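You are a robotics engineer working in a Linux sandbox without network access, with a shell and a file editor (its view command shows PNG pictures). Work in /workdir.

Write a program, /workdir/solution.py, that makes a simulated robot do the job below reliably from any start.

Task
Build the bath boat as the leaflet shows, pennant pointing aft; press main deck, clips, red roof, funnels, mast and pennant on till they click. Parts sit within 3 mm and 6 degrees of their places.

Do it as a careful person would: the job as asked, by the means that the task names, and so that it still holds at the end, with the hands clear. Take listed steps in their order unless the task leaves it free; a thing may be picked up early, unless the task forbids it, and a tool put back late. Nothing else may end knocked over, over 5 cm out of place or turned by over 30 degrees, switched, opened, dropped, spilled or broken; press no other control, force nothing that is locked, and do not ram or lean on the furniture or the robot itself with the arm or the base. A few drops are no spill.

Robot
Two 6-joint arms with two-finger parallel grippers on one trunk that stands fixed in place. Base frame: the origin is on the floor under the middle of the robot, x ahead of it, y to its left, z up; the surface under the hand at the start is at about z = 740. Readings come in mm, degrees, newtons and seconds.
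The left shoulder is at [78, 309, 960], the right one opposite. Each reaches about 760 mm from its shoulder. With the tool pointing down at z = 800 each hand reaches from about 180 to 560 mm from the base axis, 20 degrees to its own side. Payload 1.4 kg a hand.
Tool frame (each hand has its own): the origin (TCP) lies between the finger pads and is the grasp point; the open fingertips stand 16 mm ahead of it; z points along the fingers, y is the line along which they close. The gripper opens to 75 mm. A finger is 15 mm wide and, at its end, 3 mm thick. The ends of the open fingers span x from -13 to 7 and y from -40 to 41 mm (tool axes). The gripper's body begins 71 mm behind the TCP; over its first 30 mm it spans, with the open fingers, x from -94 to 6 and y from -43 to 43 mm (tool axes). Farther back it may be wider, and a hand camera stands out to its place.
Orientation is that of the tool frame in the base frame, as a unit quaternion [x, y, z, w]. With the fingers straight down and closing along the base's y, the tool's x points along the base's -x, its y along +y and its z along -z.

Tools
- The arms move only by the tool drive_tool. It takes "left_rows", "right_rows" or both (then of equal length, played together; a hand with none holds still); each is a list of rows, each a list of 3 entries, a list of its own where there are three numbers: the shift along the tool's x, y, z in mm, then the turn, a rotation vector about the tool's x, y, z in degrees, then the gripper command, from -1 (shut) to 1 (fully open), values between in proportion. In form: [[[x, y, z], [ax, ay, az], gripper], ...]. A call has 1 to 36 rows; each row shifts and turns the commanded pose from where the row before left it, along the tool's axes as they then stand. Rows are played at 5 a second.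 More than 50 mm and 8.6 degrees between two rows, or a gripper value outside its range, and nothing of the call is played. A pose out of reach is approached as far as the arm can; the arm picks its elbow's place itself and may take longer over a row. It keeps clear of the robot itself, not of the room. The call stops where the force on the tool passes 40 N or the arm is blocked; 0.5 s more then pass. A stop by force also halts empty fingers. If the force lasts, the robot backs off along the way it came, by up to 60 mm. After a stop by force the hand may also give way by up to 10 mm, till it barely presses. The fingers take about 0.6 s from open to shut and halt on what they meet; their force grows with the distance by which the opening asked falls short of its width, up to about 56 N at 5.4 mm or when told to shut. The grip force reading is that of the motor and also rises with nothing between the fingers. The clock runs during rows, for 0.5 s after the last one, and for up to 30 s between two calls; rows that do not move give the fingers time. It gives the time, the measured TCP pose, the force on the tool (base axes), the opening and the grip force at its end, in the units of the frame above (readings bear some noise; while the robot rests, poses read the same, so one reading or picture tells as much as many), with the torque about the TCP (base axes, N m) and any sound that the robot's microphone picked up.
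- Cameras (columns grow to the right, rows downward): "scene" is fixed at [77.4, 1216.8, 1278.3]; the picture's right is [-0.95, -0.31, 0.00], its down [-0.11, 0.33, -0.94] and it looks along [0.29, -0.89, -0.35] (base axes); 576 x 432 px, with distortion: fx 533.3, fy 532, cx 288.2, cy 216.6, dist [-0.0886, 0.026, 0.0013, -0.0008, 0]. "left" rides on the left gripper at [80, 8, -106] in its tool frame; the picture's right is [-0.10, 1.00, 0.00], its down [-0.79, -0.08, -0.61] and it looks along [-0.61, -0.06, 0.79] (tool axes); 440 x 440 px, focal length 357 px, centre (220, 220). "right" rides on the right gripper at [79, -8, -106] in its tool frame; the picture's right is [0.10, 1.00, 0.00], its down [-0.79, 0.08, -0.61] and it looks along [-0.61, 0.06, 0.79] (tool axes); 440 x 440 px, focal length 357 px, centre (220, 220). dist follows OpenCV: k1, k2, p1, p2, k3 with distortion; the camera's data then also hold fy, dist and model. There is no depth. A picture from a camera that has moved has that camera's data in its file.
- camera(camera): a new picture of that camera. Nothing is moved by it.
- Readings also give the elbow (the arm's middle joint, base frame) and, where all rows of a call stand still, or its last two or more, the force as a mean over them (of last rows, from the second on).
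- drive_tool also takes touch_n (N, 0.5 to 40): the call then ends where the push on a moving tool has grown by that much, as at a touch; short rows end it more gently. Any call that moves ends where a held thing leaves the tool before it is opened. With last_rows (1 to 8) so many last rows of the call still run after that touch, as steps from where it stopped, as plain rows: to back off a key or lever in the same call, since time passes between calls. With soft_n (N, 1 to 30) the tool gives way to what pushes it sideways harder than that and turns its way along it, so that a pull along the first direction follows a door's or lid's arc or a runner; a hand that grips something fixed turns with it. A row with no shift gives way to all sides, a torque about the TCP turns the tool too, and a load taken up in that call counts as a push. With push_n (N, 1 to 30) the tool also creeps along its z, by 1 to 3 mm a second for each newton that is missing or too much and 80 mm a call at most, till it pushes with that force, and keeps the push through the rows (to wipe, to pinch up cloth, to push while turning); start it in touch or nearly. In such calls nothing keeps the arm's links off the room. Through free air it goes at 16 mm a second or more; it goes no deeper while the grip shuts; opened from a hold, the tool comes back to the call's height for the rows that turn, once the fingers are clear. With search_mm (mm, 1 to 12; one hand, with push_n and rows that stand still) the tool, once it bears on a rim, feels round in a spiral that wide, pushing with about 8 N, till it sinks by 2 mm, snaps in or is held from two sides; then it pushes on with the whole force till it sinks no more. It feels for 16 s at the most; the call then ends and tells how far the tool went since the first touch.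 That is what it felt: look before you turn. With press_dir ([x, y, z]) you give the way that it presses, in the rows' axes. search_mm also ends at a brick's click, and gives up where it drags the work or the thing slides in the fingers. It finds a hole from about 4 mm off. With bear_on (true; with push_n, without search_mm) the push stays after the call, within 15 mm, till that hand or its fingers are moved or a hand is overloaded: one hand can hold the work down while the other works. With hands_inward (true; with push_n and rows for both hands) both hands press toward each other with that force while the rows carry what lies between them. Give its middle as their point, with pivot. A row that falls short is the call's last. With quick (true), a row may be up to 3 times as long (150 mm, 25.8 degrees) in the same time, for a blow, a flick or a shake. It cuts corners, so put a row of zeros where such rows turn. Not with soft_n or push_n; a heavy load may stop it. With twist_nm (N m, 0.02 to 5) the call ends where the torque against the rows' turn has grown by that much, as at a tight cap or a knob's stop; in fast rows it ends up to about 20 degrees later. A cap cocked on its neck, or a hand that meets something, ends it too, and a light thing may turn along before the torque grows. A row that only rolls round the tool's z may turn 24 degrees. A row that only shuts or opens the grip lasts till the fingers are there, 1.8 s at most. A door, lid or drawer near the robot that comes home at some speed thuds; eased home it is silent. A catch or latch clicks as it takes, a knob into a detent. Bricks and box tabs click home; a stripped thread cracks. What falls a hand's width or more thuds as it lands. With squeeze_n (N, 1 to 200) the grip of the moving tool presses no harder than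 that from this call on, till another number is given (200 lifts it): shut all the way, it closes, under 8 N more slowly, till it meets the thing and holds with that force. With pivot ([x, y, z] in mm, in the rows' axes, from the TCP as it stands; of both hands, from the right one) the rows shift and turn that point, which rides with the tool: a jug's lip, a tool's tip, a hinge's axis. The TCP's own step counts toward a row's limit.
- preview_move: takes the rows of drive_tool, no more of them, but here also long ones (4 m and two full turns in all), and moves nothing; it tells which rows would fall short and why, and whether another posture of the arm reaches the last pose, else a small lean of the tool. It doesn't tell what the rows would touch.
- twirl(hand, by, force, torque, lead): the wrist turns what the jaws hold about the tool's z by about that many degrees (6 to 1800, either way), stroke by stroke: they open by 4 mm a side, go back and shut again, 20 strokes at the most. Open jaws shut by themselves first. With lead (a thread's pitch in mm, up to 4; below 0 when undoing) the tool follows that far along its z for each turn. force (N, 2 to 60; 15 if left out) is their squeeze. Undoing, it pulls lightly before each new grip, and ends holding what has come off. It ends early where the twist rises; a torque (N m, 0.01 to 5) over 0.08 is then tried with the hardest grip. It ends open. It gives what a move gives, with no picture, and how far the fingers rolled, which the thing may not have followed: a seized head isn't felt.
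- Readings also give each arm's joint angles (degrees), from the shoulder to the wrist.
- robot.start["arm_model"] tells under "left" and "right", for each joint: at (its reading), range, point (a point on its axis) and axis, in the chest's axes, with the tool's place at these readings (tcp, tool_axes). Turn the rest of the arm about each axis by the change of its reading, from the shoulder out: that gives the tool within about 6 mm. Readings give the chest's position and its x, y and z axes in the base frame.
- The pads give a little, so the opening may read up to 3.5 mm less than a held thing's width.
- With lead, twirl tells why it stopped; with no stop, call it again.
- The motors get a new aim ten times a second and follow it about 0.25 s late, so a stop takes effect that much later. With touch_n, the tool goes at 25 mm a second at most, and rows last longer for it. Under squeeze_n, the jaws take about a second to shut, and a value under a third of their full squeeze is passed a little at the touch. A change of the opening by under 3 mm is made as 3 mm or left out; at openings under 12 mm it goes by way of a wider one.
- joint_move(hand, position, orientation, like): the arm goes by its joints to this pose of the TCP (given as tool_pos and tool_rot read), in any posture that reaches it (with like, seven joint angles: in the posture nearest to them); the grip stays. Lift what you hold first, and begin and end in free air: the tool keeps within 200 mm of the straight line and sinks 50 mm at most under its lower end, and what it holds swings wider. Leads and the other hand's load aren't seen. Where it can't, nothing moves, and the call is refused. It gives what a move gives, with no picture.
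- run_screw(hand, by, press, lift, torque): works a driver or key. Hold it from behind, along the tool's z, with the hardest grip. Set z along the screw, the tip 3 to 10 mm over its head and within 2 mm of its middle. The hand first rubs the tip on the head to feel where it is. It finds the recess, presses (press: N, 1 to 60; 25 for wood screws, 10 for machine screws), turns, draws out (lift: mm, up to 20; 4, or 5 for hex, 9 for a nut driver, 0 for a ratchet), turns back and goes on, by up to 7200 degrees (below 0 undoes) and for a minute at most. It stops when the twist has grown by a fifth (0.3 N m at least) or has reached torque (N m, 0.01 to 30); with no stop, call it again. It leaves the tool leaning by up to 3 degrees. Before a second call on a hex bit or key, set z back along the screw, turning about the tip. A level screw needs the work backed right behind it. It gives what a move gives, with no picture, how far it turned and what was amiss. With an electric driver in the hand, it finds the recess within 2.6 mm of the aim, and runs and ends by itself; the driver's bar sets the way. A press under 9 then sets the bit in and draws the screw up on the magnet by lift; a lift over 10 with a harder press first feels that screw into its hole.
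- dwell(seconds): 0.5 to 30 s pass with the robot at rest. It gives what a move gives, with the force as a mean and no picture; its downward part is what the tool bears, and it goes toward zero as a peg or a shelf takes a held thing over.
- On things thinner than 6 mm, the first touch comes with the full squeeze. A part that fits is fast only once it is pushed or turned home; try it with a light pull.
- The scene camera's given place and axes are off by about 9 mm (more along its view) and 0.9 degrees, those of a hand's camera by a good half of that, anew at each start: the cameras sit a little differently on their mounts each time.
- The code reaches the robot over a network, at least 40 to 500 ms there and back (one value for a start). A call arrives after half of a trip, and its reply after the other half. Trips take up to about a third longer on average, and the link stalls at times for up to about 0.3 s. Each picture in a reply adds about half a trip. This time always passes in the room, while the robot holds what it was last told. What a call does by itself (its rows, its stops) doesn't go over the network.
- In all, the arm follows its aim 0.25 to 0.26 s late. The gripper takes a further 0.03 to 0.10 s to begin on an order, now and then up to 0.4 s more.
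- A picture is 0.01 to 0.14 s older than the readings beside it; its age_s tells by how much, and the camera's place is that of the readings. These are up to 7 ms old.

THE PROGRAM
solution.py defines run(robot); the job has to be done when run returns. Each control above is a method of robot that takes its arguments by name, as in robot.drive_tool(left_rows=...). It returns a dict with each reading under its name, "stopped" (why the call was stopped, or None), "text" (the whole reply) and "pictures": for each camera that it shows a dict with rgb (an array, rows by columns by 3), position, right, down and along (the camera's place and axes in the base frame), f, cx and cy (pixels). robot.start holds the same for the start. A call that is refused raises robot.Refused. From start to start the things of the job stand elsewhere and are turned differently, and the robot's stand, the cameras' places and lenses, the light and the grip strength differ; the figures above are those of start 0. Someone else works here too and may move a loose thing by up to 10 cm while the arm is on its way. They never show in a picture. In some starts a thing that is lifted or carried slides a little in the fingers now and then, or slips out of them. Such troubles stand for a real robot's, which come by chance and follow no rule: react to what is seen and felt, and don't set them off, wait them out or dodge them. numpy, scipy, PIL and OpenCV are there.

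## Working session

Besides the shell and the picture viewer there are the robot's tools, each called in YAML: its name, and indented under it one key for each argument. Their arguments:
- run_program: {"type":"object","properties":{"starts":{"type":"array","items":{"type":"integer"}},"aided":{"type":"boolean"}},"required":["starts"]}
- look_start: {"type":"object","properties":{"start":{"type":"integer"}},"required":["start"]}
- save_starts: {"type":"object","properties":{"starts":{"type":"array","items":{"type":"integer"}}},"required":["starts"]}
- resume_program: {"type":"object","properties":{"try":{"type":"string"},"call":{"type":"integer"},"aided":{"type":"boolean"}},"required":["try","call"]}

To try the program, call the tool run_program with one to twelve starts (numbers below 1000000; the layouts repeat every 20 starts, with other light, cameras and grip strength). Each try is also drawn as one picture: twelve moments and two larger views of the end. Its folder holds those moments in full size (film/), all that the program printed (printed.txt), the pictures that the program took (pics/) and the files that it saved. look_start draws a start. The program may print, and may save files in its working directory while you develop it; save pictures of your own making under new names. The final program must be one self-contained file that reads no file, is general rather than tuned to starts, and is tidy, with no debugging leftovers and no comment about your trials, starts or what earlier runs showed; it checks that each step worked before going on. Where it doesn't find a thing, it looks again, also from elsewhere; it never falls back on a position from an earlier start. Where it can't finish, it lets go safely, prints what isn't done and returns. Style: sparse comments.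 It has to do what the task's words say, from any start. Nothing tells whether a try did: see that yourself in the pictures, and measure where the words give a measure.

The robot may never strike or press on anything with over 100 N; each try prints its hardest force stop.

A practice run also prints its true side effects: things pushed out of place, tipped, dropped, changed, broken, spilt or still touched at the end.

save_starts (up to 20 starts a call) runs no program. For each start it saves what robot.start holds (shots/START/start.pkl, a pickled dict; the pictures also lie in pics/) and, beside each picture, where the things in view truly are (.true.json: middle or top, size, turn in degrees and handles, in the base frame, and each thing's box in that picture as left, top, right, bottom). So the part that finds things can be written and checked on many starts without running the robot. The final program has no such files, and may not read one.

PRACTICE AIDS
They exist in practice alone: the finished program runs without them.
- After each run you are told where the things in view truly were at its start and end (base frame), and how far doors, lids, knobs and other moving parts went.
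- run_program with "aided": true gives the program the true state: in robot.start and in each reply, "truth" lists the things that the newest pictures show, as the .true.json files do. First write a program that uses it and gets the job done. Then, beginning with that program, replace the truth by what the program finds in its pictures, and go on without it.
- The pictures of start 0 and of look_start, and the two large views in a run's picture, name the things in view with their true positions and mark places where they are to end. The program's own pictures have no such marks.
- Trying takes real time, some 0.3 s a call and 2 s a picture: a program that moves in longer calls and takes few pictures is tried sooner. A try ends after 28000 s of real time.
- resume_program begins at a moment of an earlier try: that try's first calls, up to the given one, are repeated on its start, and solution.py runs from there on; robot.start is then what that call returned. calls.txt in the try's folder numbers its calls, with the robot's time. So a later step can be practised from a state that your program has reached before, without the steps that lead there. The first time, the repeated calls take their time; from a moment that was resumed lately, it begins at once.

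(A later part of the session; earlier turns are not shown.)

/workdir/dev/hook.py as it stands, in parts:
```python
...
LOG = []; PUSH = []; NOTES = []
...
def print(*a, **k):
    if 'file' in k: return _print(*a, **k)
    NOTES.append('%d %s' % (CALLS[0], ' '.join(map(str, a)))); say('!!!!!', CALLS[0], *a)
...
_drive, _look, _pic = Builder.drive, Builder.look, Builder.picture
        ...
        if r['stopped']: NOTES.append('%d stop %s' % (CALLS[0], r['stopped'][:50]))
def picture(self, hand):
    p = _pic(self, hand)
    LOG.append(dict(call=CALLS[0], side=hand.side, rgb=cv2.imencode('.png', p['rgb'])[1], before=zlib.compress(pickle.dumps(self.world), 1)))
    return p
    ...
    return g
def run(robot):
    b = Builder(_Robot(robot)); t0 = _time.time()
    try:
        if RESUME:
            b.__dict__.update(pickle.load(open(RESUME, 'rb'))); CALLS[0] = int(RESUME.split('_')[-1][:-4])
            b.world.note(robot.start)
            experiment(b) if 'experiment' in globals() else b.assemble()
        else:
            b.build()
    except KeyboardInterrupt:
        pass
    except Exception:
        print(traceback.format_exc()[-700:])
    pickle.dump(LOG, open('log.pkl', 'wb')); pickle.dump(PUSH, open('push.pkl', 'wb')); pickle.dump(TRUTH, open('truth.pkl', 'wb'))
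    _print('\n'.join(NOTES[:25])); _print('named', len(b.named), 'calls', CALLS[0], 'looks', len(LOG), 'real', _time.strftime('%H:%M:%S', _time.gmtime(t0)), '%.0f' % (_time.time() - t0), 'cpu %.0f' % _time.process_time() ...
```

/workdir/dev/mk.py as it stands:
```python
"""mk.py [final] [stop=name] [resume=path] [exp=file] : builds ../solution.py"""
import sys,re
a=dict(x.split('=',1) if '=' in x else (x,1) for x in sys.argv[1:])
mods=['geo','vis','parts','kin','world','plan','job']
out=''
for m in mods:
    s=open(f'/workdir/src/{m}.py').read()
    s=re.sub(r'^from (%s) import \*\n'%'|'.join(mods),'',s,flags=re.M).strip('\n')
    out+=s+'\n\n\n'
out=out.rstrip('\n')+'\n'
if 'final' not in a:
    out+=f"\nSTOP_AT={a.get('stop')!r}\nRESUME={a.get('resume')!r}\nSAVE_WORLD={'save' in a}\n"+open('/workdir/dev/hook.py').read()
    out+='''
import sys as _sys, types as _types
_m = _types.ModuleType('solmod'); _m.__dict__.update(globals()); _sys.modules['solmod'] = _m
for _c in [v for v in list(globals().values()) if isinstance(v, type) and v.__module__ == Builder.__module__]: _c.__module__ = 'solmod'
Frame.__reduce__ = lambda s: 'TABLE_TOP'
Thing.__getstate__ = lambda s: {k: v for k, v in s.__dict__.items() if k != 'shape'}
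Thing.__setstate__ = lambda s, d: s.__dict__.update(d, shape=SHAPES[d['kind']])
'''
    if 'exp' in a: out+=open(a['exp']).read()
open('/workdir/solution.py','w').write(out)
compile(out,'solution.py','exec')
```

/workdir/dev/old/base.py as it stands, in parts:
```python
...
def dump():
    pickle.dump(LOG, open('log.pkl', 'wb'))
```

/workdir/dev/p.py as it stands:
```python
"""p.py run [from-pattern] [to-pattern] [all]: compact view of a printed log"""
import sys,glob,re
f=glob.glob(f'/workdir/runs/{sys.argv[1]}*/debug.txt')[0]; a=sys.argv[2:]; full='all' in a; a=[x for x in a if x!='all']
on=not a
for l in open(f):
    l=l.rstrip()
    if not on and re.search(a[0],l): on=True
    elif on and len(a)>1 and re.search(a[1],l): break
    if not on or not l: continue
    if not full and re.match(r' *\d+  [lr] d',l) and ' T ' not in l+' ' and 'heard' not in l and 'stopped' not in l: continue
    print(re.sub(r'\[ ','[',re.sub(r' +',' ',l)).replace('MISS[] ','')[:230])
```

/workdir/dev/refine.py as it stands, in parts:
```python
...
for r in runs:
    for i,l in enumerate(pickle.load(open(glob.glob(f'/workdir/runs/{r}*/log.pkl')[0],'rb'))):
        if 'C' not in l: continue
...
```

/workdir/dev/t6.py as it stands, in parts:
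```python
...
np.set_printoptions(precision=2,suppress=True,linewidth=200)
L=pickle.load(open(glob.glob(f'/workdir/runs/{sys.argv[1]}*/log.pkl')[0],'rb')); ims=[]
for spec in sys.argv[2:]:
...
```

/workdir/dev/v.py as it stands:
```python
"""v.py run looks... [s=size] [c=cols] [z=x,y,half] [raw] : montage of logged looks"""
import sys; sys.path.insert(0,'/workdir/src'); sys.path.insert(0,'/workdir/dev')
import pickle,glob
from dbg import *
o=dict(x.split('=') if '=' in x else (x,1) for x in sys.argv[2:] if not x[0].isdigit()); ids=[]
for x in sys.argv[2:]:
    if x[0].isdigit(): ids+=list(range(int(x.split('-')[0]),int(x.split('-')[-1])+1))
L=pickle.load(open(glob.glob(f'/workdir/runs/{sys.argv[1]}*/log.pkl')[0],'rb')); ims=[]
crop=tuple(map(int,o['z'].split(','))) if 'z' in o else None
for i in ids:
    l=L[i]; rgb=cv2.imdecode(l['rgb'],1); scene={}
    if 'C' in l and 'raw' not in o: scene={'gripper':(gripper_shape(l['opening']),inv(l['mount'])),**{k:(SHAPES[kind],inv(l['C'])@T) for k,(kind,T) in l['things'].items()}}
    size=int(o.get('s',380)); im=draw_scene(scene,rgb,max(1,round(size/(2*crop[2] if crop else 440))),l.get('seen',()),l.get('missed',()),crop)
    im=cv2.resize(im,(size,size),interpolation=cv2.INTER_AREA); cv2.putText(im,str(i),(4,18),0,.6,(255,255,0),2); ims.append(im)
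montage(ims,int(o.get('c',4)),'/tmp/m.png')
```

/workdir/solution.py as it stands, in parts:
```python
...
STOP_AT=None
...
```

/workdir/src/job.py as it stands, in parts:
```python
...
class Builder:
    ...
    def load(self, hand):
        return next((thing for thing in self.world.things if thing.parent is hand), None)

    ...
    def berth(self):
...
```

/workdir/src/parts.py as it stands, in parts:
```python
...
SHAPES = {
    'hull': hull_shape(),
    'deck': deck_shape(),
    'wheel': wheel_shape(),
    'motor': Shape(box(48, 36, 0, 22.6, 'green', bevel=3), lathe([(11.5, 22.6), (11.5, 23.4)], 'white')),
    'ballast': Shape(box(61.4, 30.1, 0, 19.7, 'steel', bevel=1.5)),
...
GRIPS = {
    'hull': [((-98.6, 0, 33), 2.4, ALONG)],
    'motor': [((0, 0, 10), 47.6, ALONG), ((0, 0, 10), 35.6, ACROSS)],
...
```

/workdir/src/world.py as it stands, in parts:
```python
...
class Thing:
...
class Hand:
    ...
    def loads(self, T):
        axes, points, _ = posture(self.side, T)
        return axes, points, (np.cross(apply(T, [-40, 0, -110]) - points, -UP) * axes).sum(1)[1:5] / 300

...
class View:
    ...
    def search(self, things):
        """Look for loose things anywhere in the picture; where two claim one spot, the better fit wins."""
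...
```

```bash
cd /workdir; python3 dev/p.py 014_start0 'LOOK#14' 'LOOK#20' all | cut -c1-200; for s in 1 2 3; do python3 dev/p.py 014_start$s 'LOOK#14' 'LOOK#22' all | grep -B3 '!!!' | cut -c1-120 | head -8; done; grep -h "o[0-9]\.[0-9]" runs/012_start0/printed.txt | head -5
```

```text
 34 LOOK#14 l hull:73 funne:89 funne:90 0.3s
 grasp hull 0 left yaw -1 pitch 15 spin 0 at [-98.6 0. 33. ] gap 26.8 thing [520.3 56.7 740. ] -90.5 tilt 0 0.0s
 35 l d[23.9 60.7 -42.2] e[-0.6 -0.1 0.5] F[3 -1 0] o75.1
 36 LOOK#15 l hull:76 deck:87 0.2s
 37 l d[0.4 -0.9 -18.9] e[-0. 0. 0.9] F[1 -1 0] o16.2
 38 l d[0.2 -0.7 -25.3] e[0.2 -0.7 0.6] F[-1 0 3] o16.2
 39 LOOK#16 l hull:74 deck:90 0.2s
 40 l d[0. -0.4 0.1] e F[0 0 2] o7.2
 41 l d[-0.1 -0.1 -0.1] e F[-1 0 1] o16.2
 42 l d[-0.4 0.2 40.3] e[-0.4 0.2 -4.7] F[0 0 -2] o16.2
!!!!! 42 the fingers missed the hull
 grasp hull 0 left yaw -1 pitch 15 spin 0 at [-98.6 0. 33. ] gap 26.9 thing [520.5 56.4 740. ] -90.6 tilt 0 0.0s
 43 l d[1.5 0.6 6.2] e[1.2 0.2 2.2] F[-3 1 0] o75.1
 44 LOOK#17 l hull:77 deck:66 0.2s
 45 l d[-2.8 2. -22. ] e[-1.4 0.5 0.3] F[2 -1 0] o16.5
 46 l d[2.4 0.7 -23.9] e[1. 1.1 1.3] F[-6 2 0] o16.5
 47 LOOK#18 l hull:73 deck:66 0.2s
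 48 l d[-0.4 0.3 -1.1] e[0.4 0.3 -0.1] F[0 0 0] o16.5
 49 l d[-0.8 -1.2 -0.1] e F[1 0 0] o7.2
 50 l d[-0.3 1. -1.2] e F[1 -1 0] o16.2
 51 l d[0.1 0.3 44.3] e[0.1 0.3 -0.7] F[0 -1 -2] o16.2
!!!!! 51 the fingers missed the hull
 grasp hull 0 left yaw -1 pitch 15 spin 0 at [-98.6 0. 33. ] gap 27.0 thing [520.4 57.2 740. ] -90.6 tilt 0 0.0s
 52 l d[-0.3 -0. 2.1] e[-0.6 0.3 0.5] F[-3 1 0] o74.5
 53 LOOK#19 l hull:72 deck:39 0.2s
 54 l d[0.5 3.5 -19.8] e[0.1 1.7 0.2] F[7 -3 -1] o16.5
 55 l d[0.8 -2. -23.9] e[0.8 -0.3 1.4] F[1 0 1] o16.5
 44 l d[-0.4 -0.6 0.5] e F[-3 2 -1] o7.5
 45 l d[0.5 0.8 0.2] e F[-2 0 0] o16.5
 46 l d[0.3 -1.5 44.9] e[0.3 -1.5 -0.1] F[1 0 -2] o16.5
!!!!! 46 the fingers missed the hull
--
 53 l d[0.5 -0.3 0. ] e F[1 0 1] o7.5
 54 l d[-1.3 0.4 -1.1] e F[3 -1 -1] o16.5
 55 l d[0.4 0.8 44.1] e[0.4 0.8 -0.9] F[0 -1 -1] o16.5
 41 l d[-0.2 -0.5 -0.2] e F[-1 0 2] o7.2
 42 l d[0.3 -0.3 0.8] e F[0 0 1] o16.2
 43 l d[-0.5 1. 41.5] e[-0.5 1. -3.5] F[-5 1 -1] o16.2
!!!!! 43 the fingers missed the hull
--
 50 l d[-0.1 -0.3 0.2] e F[-2 0 0] o7.5
 51 l d[1. 0.2 0.2] e F[-3 0 1] o16.5
 52 l d[-1.1 0.5 42. ] e[-1.1 0.5 -3. ] F[-4 1 -2] o16.5
 41 l d[-0.3 0.1 -0.4] e F[4 -2 0] o7.3
 42 l d[-0.8 -1.1 -0.7] e F[3 0 0] o16.4
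 43 l d[-0.5 -2.2 43.1] e[-0.5 -2.2 -1.9] F[-2 1 -1] o16.4
!!!!! 43 the fingers missed the hull
--
 49 l d[-0.1 -0.2 0.3] e F[-1 0 0] o7.3
 50 l d[0.2 0.2 -0.6] e F[2 1 0] o16.4
 51 l d[1.5 0.7 44.2] e[1.5 0.7 -0.8] F[-1 0 0] o16.4
   2  l d[-0.1 -0.4 -1. ] e F[-1  0  1] o0.0    
   9  r d[ 0.4  0.4 -0.9] e F[-2  0 -1] o0.0    
  40  l d[-0.1 -0.5 -0.4] e F[ 1  0  2] o7.5    
  41  l d[-200.1  -43.2    1.5] e[-0.2 -1.5 -0.1] F[-2  2  0] o7.5    
 169  l d[-0.  -0.2 -0.1] e F[-1  0  0] o1.7    
```

```bash
cd /workdir; python3 dev/v.py 014_start0 15 16 17 18 19 20 s=420 c=3
```

```text
(no output)
```

View /tmp/m.png

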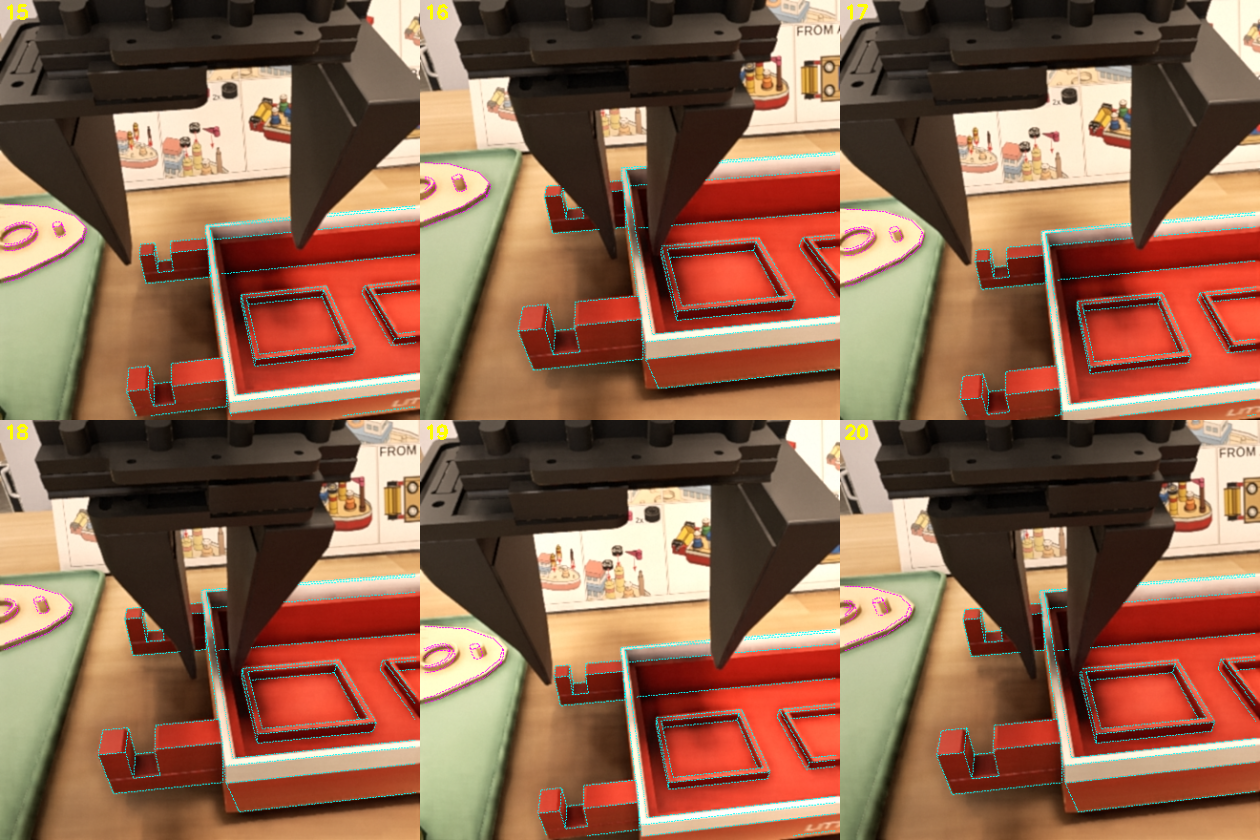

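```bash
cd /workdir; sed -i "s/((-98.6, 0, 33), 2.4, ALONG)/((-98.6, 0, 33), 8, ALONG)/" src/parts.py; for s in 0 1 2 3; do echo "--- start $s"; grep -E "PLACED|=====.*(mast|pennant)|stopped|MOVED" runs/014_start$s/debug.txt | sed 's/LOOK.*MOVED/MOVED/' | tr -s ' ' | cut -c1-150; grep '!!!' runs/014_start$s/debug.txt | cut -d' ' -f3- | sort | uniq -c | sort -rn | head -14; done
```

```text
--- start 0
 28 MOVED['deck 3[ -2.6 -10.1 0.1]'] 0.4s
 PLACED motor [-0.3 0.2 -0.3 -0.7 -0.2 0.1] click False hull [ 520.4 64.2 739.6] -90.8
 PLACED ballast [ 0.6 -0.1 0.3 0.3 0.1 0.4] click False hull [ 521.1 61.7 739.9] -90.6
 PLACED deck [-1.8 -1.4 2.2 -1.9 1. 1.9] click True hull [ 522.5 60.8 740.5] -91.0
 PLACED wheel [ 0.3 -0.3 0.1 0.1 0.6 0.1] click False hull [ 526.1 61.1 740.1] -90.5
 PLACED cabin [ 0. -0. 0. 0. 0. 0.] click False hull [ 527.2 62.6 739.8] -90.2
 PLACED sun deck [-0. 0. 0. 0. 0. 0.] click False hull [ 528.7 62.5 739.6] -90.2
 PLACED wheelhouse [ 2.4 0.7 1.6 -4.5 -2.1 -1.8] click False hull [ 539.2 69.8 740.3] -89.0
 PLACED orange sailor [ 2. -0. -1.3 0.4 -0.7 -1.2] click False hull [ 536.8 68.4 739.1] -89.2
 PLACED green sailor [ 0. -0. -0. 0. 0. 0.] click False hull [ 537.1 68.7 739.5] -89.2
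===== mast call 401 t 477.4
 PLACED mast [ 1.7 0.6 -1.3 1.4 -0.1 -0.6] click True hull [ 536.7 69.2 739.5] -88.9
 PLACED port funnel [ 0.2 3.4 -2.3 1.5 0.3 -0.1] click True hull [ 539.7 73.6 739.3] -87.4
 PLACED starboard funnel [ 0.7 0.7 -0.7 0.1 0.2 0. ] click False hull [ 541.7 75.5 739.9] -89.3
===== pennant call 499 t 597.7
 535 MOVED['hull 0[ 7.6 10. 0. ]'] 0.6s
 PLACED pennant [-0. 0. 0. 0. 0. 0.] click False hull [ 551. 85.2 740. ] -86.1
 PLACED port crown [-0.2 0.2 0.7 -0.2 -0.1 -0. ] click False hull [ 549.6 88.1 739.9] -85.7
 PLACED starboard crown [-0.2 -0.1 0.4 -0.1 -0. 0. ] click False hull [ 550.4 87. 740. ] -85.8
      8 the right arm does not get to its goal
      4 there is no way to grip the roof
      4 there is no way to grip the life ring
      4 there is no way to grip the blue sailor
      4 the fingers missed the hull
      2 the boat is not where it was
      1 the crown is not where it was
--- start 1
 19 MOVED['wheelhouse 10[ 1.6 8.8 -0.1]', 'roof 11[ 4.7 8.7 -0.1]'] 1.4s
 30 MOVED['deck 3[ 8.4 -4.5 0. ]', 'clip 5[ 8.3 -4.4 0.1]'] 0.2s
 PLACED motor [-0.1 -0.1 -0.5 -1.3 -0.1 0.1] click False hull [ 535.9 66.3 739.8] -88.8
 PLACED ballast [ 0.3 0.1 0.5 -1. 0.2 -0.5] click False hull [ 535.9 65.4 739.9] -88.7
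 PLACED deck [-1.3 0.6 -0.3 -0.4 0.3 0.7] click True hull [ 539.5 65.2 739.7] -89.1
 PLACED wheel [-0.6 0.3 0.3 -0.2 -7.5 0.1] click False hull [ 540.6 67.1 740. ] -88.8
 PLACED cabin [ 0.7 0.6 -1.3 0.4 -0.2 -0.3] click False hull [ 541.2 65.8 739.9] -88.7
 PLACED sun deck [-0.1 0.6 1.1 -0.3 -0. -0.2] click False hull [ 540.4 65.1 739.9] -89.1
 PLACED orange sailor [ 0.7 -0.2 -0.8 0.3 0.1 -0. ] click False hull [ 541.5 63.5 739.7] -87.6
 PLACED green sailor [ 2.9 -1.2 -0.8 0.9 -0. -0.5] click False hull [ 546.3 67.2 740. ] -89.3
===== mast call 320 t 425.2
 PLACED mast [ 0.7 0.1 -0.5 0.2 0.4 -0. ] click True hull [ 543.2 70.8 739.4] -84.5
 PLACED port funnel [ 0. 0.5 0.5 -0.4 0.2 -0. ] click False hull [ 545. 72.9 739.6] -83.0
 PLACED starboard funnel [-0. -0.1 -0. 0.3 0.2 0. ] click True hull [ 550.7 79.2 738.9] -82.3
===== pennant call 425 t 560.4
 522 MOVED['hull 0[ 3.5 10.3 -0.2]'] 0.6s
 PLACED pennant [ 0. 0. -0. 0. 0. 0.] click False hull [ 555.6 92.1 738.5] -78.5
 PLACED port crown [ 0.1 0.2 -0.3 -5.3 -1.2 28.1] click False hull [ 556.7 92.8 738.5] -78.5
 PLACED starboard crown [-0.4 0.1 0.9 -0.1 -0. -0. ] click False hull [ 556.5 92.4 739.2] -78.4
      8 the right arm does not get to its goal
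      4 there is no way to grip the wheelhouse
      4 there is no way to grip the life ring
      4 there is no way to grip the blue sailor
      4 the fingers missed the hull
--- start 2
 26 MOVED['clip 5[ 52.6 488.8 0. ]'] 2.8s
 32 MOVED['motor 1[ 3.2 -10.4 0.1]', 'clip 5[ 3.3 -9.7 0.3]'] 2.5s
 82 MOVED['clip 6[-13.7 -7.9 -0. ]'] 0.6s
 PLACED motor [ 0.6 0.1 0. -0.6 -0. 0. ] click False hull [ 567.9 63.9 740.1] -97.0
 98 MOVED['deck 3[-7.5 4.8 -0.4]'] 0.2s
 PLACED deck [ 0.6 -0.2 0. -0.4 0.1 0.1] click True hull [ 568.9 65.9 740.3] -96.9
 134 MOVED['clip 6[ -5. -60.3 0.4]'] 0.6s
 PLACED wheel [ 0.3 -0.3 -0.1 -0. 14.4 -0. ] click False hull [ 567. 69.4 740.3] -96.6
 PLACED orange sailor [ 0.2 -0.4 -0.9 0.1 -0.1 -0. ] click False hull [ 567.1 70.5 740.2] -96.2
 200 MOVED['crown 20[ -41.1 -539.8 0. ]'] 0.3s
 PLACED green sailor [ 1.2 -1.4 -0.7 0.4 -0. -0.9] click False hull [ 567.5 70.6 739.9] -96.2
===== mast call 224 t 285.3
 PLACED mast [-0.3 0. 0.1 0.1 -0.1 -0. ] click False hull [ 562.3 74.7 740.3] -89.6
 PLACED port funnel [-0.1 0.3 0.6 -0.1 0. -0. ] click False hull [ 563.6 75.5 740. ] -89.5
 PLACED starboard funnel [-0.2 0.2 0.6 -0.2 -0.2 -0. ] click False hull [ 566.3 76.9 740. ] -89.6
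===== pennant call 324 t 408.5
 349 MOVED['ballast 2[-7.4 -6.9 -0.2]'] 0.5s
 PLACED pennant [-0. 0. 0. 0. 0. 0.] click False hull [ 570.1 80. 739.7] -88.2
 PLACED port crown [-0.1 0.2 0.6 -0.2 -0.1 -0. ] click False hull [ 570.6 81.8 739.6] -88.2
 PLACED starboard crown [-1.5 2.3 -2.4 -4.2 -2.9 0.3] click False hull [ 571.2 81.8 739.7] -88.4
      4 there is no way to grip the port clip
      4 there is no way to grip the cabin
      4 there is no way to grip the blue sailor
      4 there is no way to grip the ballast
      4 the right arm does not get to its goal
      4 the fingers missed the hull
--- start 3
 PLACED motor [ 0.2 -0.4 -0.7 -0.9 0. 0. ] click False hull [ 532.1 63.2 739.8] -90.4
 PLACED deck [ 0.3 0.6 -0.2 -0.6 0.2 0.4] click True hull [ 534.1 62.8 739.7] -90.5
 PLACED wheel [ 0.6 0.3 -0.7 0.3 14.2 -0. ] click False hull [ 536.2 63.5 739.8] -90.1
 PLACED cabin [-0.5 0.2 -1.3 0.3 -0.1 -0.1] click False hull [ 537. 62.6 739.7] -90.0
 PLACED sun deck [ 0.5 0.5 0.1 -0.2 -0. -0.1] click False hull [ 536.3 61.1 739.6] -89.8
 PLACED wheelhouse [ 0.4 0.3 0. 0.4 0.2 -0. ] click False hull [ 536.5 61.6 739.7] -89.6
 PLACED orange sailor [ 0.3 -0.2 -0.6 0.2 -0.2 0. ] click False hull [ 535.5 61.8 739.6] -89.8
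 PLACED green sailor [ 0.4 -0.8 -0.1 0.6 0.2 0. ] click False hull [ 537. 62.7 739.7] -90.0
===== mast call 322 t 400.0
 PLACED mast [-0.3 -0. -0. 0.4 -0.1 -0. ] click True hull [ 538.3 62.7 739.7] -89.5
 PLACED port funnel [-0.5 0.1 0.9 0. -0.3 0. ] click False hull [ 542.5 65.3 739.6] -88.2
 PLACED starboard funnel [-0.5 0.1 0.1 0.6 0.1 0. ] click True hull [ 546.1 66.2 739.6] -86.5
===== pennant call 410 t 506.3
 PLACED pennant [ 0. 0.2 -0.2 -0.1 -0.1 0.5] click True hull [ 547.2 67.8 739.6] -86.3
 PLACED port crown [-0.5 1.6 -1.5 -5.1 -3.3 -1.5] click False hull [ 547.1 68.1 739.6] -86.6
 PLACED starboard crown [-0.7 1.2 -1.4 -4.9 -2.4 -1.9] click False hull [ 547. 68.7 739.6] -86.4
      8 the right arm does not get to its goal
      4 there is no way to grip the roof
      4 there is no way to grip the life ring
      4 there is no way to grip the blue sailor
      4 there is no way to grip the ballast
      4 the fingers missed the hull
```

```bash
cd /workdir; cat > dev/tr.py <<'E'
"""tr.py run [name-regex] : true moves of things over a run (aided runs)"""
import sys,glob,pickle,re,numpy as np
T=pickle.load(open(glob.glob(f'/workdir/runs/{sys.argv[1]}*/truth.pkl')[0],'rb')); pat=sys.argv[2] if len(sys.argv)>2 else '.'; thr=float(sys.argv[3]) if len(sys.argv)>3 else 2.5
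last={}
for call,L in T:
    L=L['things'] if isinstance(L,dict) else L
    for t in L:
        if not re.search(pat,t['name']): continue
        c=np.array(t['centre']); v=np.r_[c,t['yaw'],t['tilt']]; olds=last.setdefault(t['name'],[])
        if not any(np.abs(o-v).max()<=thr for o in olds): print(call,t['name'],v.astype(int)); olds.append(v); del olds[:-3]
E
python3 dev/tr.py 014_start1 'hull|tray' 4; python3 dev/tr.py 014_start2 'hull|tray' 4
```

```text
3 boat hull [532  59 762 -88   0]
57 boat hull [532  65 762 -88   0]
148 boat hull [537  68 762 -89   0]
320 boat hull [542  68 762 -89   0]
354 boat hull [538  72 762 -84   0]
404 boat hull [543  75 762 -83   0]
425 boat hull [546  82 762 -82   0]
522 boat hull [550  94 762 -78   0]
3 boat hull [567  56 762 -96   0]
64 boat hull [567  62 762 -96   0]
96 boat hull [569  68 762 -96   0]
255 boat hull [564  74 762 -90   0]
324 boat hull [572  75 762 -90   0]
424 boat hull [575  80 762 -89   0]
```

```bash
cd /workdir; python3 dev/p.py 014_start2 '' 'grasp hull' | cut -c1-260; python3 dev/v.py 014_start2 6 7 8 9 10 11 12 13 s=400 c=4
```

```text
 17 LOOK#6 r roof:96 life:89 mast:87 penna:79 funne:82 orang:72 wheel:84 blue:67 clip:59 FOUND['life ring 9', 'roof 11', 'blue sailor 14', 'mast 15', 'orange sailor 12', 'clip 5', 'wheelhouse 10', 'pennant 18', 'funnel 16'] 2.3s
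 19 LOOK#7 r mast:70 wheel:86 roof:95 life:81 sun:84 funne:79 FOUND['sun deck 8', 'funnel 17'] 1.7s
 21 LOOK#8 r sun:88 mast:74 wheel:94 funne:84 funne:87 roof:90 1.5s
 23 LOOK#9 r sun:87 mast:86 orang:72 funne:84 penna:91 roof:92 funne:90 life:85 blue:71 crown:91 green:74 MISS['clip 5'] FOUND['crown 19', 'green sailor 13'] 1.6s
 26 LOOK#10 l motor:80 clip:78 clip:77 balla:66 FOUND['clip 5', 'ballast 2', 'clip 6', 'motor 1'] MOVED['clip 5[52.6 488.8 0. ]'] 2.8s
 28 LOOK#11 l clip:75 clip:73 1.2s
 30 LOOK#12 l clip:85 MISS['clip 6'] 1.8s
 32 LOOK#13 l balla:63 motor:80 clip:78 wheel:67 cabin:61 MISS['clip 6'] FOUND['wheel 4', 'cabin 7'] MOVED['motor 1[3.2 -10.4 0.1]', 'clip 5[3.3 -9.7 0.3]'] 2.5s
 34 LOOK#14 l funne:73 funne:69 hull:85 FOUND['hull 0'] 1.3s
```

View /tmp/m.png

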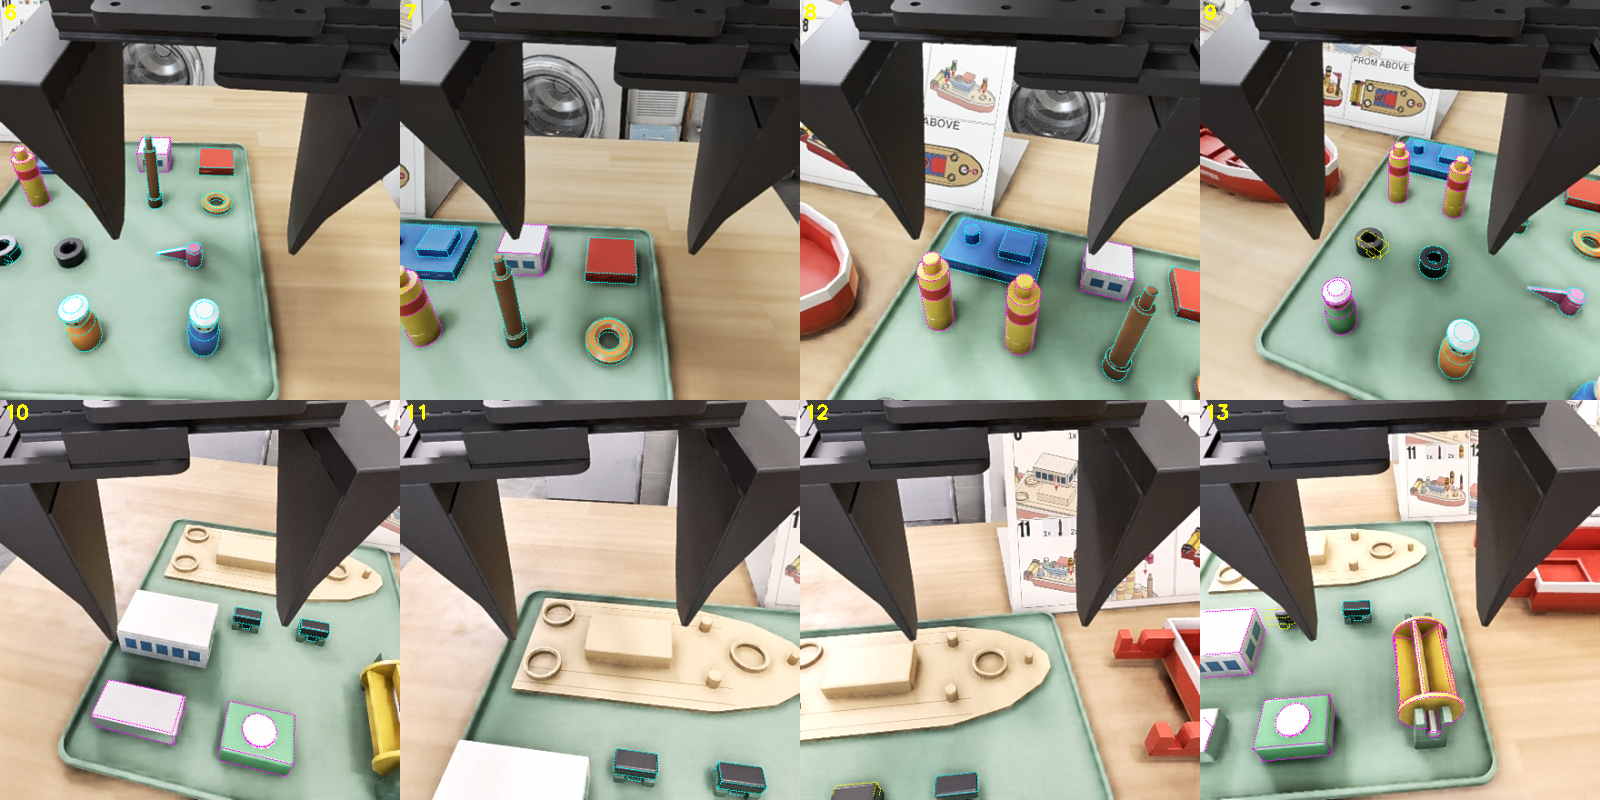

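```bash
cd /workdir; python3 - <<'E'
def sub(f,a,b):
    s=open(f).read(); assert s.count(a)>=1,(f,a); open(f,'w').write(s.replace(a,b))
H='dev/hook.py'
sub(H,"    p = _pic(self, hand)\n","    p = _pic(self, hand); flush()\n")
sub(H,"def picture(self, hand):","_log = open('log.pkl', 'wb')\ndef flush():\n    if LOG and LOG[-1]: pickle.dump(LOG[-1], _log); _log.flush(); LOG[-1] = None\ndef picture(self, hand):")
sub(H,"pickle.dump(LOG, open('log.pkl', 'wb'));","flush();")
sub(H,"def run(robot):","_berth = Builder.berth\ndef berth(self, *a, **k):\n    if STOP_AT == 'berth': raise KeyboardInterrupt\n    return _berth(self, *a, **k)\nBuilder.berth = berth\ndef run(robot):")
open('dev/dbg.py','a').write('''
import pickle,glob,zlib,sys,types
def load_log(run):
    f=open(glob.glob(f'/workdir/runs/{run}*/log.pkl' if '_' not in run else f'/workdir/runs/{run}/log.pkl')[0],'rb'); L=[]
    try:
        while True:
            x=pickle.load(f); L+=x if isinstance(x,list) else [x]
    except (EOFError,pickle.UnpicklingError): return L
import world as _w
sys.modules['solmod']=_w
Thing.__setstate__=lambda s,d: s.__dict__.update(d,shape=SHAPES[d['kind']])
def world_before(l): return pickle.loads(zlib.decompress(l['before']))
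''')
import re
for f in ('v','t6'):
    sub(f'dev/{f}.py',"pickle.load(open(glob.glob(f'/workdir/runs/{sys.argv[1]}*/log.pkl')[0],'rb'))","load_log(sys.argv[1])")
for f in ('refine','t7'):
    sub(f'dev/{f}.py',"pickle.load(open(glob.glob(f'/workdir/runs/{r}*/log.pkl')[0],'rb'))","load_log(r)")
sub('dev/p.py',"glob.glob(f'/workdir/runs/{sys.argv[1]}*/debug.txt')[0]","glob.glob(f'/workdir/runs/{sys.argv[1]}'+('' if '_' in sys.argv[1] else '*')+'/debug.txt')[0]")
sub('dev/tr.py',"glob.glob(f'/workdir/runs/{sys.argv[1]}*/truth.pkl')[0]","f'/workdir/runs/{sys.argv[1]}/truth.pkl'")
E
python3 dev/mk.py stop=berth; export OMP_NUM_THREADS=1; python3 dev/t6.py 014_start2 11:deck 10:cabin 6:crown 9:crown
```

```text
11:deck warmth 0.02867766097187996
  guess [650.5  366.13 744.6 ] -89.99999999999999 -> [645.24 365.25 744.07] -91 score 0.54 468 share 0.95
  guess [649.73 374.64 744.6 ] 90.00000000000001 -> [646.66 374.16 742.71] 88 score 0.26 459 share 0.95
  guess [669.11 360.36 744.6 ] -89.99999999999999 -> [660.11 364.01 740.37] -91 score 0.34 451 share 0.97
  guess [658.55 307.27 744.6 ] 59.99999999999999 -> [650.96 307.46 739.99] 68 score 0.22 288 share 0.67
  guess [650.81 257.03 744.6 ] -70.0 -> [657.68 258.52 746.58] -79 score 0.23 318 share 0.59
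  guess [656.04 307.08 744.6 ] -109.99999999999999 -> [650.99 305.24 742.77] -96 score 0.24 344 share 0.80
  guess [749.77 372.58 744.6 ] 29.999999999999996 -> [750.7  373.29 745.08] 17 score 0.13 346 share 0.90
  guess [748.06 384.31 744.6 ] -170.0 -> [750.54 384.92 745.47] -171 score 0.10 274 share 0.92
  guess [647.63 494.47 744.6 ] 100.0 -> [647.11 491.91 746.57] 88 score 0.25 449 share 0.97
  guess [647.69 493.78 744.6 ] -89.99999999999999 -> [651.19 491.41 746.45] -102 score 0.18 389 share 0.89
  guess [647.81 494.46 744.6 ] 70.0 -> [650.97 497.68 746.21] 85 score 0.23 434 share 0.92
  guess [647.86 493.83 744.6 ] -59.99999999999999 -> [645.62 500.63 744.38] -66 score 0.17 343 share 0.84
10:cabin warmth 0.02770988456904888
  guess [749.91 224.04 744.6 ] -19.999999999999996 -> [750.23 224.08 744.88] -19 score 0.68 30 share 0.36
  guess [523.72 464.07 744.6 ] -89.99999999999999 -> [517.   461.71 740.4 ] -89 score 0.49 221 share 1.00
  guess [737.33 237.52 744.6 ] -100.0 -> [738.13 237.38 745.41] -104 score 0.74 31 share 0.31
  guess [747.7  233.48 744.6 ] -180.0 -> [749.34 233.58 746.09] 176 score 0.43 36 share 0.39
  guess [734.69 229.12 744.6 ] -70.0 -> [737.38 229.88 746.91] -75 score 0.29 42 share 0.39
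  guess [521.04 465.07 744.6 ] -59.99999999999999 -> [520.44 467.29 744.08] -63 score 0.25 190 share 1.00
  guess [515.39 468.69 744.6 ] -119.99999999999999 -> [512.75 467.64 743.33] -110 score 0.29 200 share 1.00
  guess [517.62 469.39 744.6 ] -29.999999999999996 -> [518.49 465.87 744.79] -36 score 0.25 215 share 1.00
  guess [459.78 463.86 744.6 ] -170.0 -> [458.59 467.04 745.97] 180 score 0.30 224 share 1.00
  guess [461.78 455.24 744.6 ] -9.999999999999998 -> [459.32 457.06 744.1 ] 0 score 0.31 223 share 1.00
  guess [458.12 471.05 744.6 ] -140.0 -> [451.85 473.5  742.76] -140 score 0.17 172 share 1.00
  guess [443.68 459.7  744.6 ] -89.99999999999999 -> [445.61 455.51 743.39] -90 score 0.46 220 share 1.00
6:crown warmth -0.017221931368112564
  guess [ 495.54 -149.89  744.6 ] -89.99999999999999 -> [ 496.91 -150.95  744.78] -90 score 0.68 46 share 0.51
  guess [ 496.43 -149.09  744.6 ] -89.99999999999999 -> [ 497.24 -150.65  744.38] -90 score 0.70 45 share 0.51
  guess [ 493.39 -213.44  744.6 ] -89.99999999999999 -> [ 495.02 -211.8   744.67] -90 score 0.53 96 share 1.00
  guess [ 493.85 -213.26  744.6 ] -89.99999999999999 -> [ 495.53 -211.47  744.55] -90 score 0.60 95 share 1.00
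9:crown warmth -0.01912754401564598
  guess [ 492.18 -210.56  744.6 ] -89.99999999999999 -> [ 493.94 -209.76  744.73] -90 score 0.92 103 share 1.00
  guess [ 491.37 -152.06  744.6 ] -89.99999999999999 -> [ 493.19 -149.85  744.74] -90 score 0.70 96 share 1.00
```

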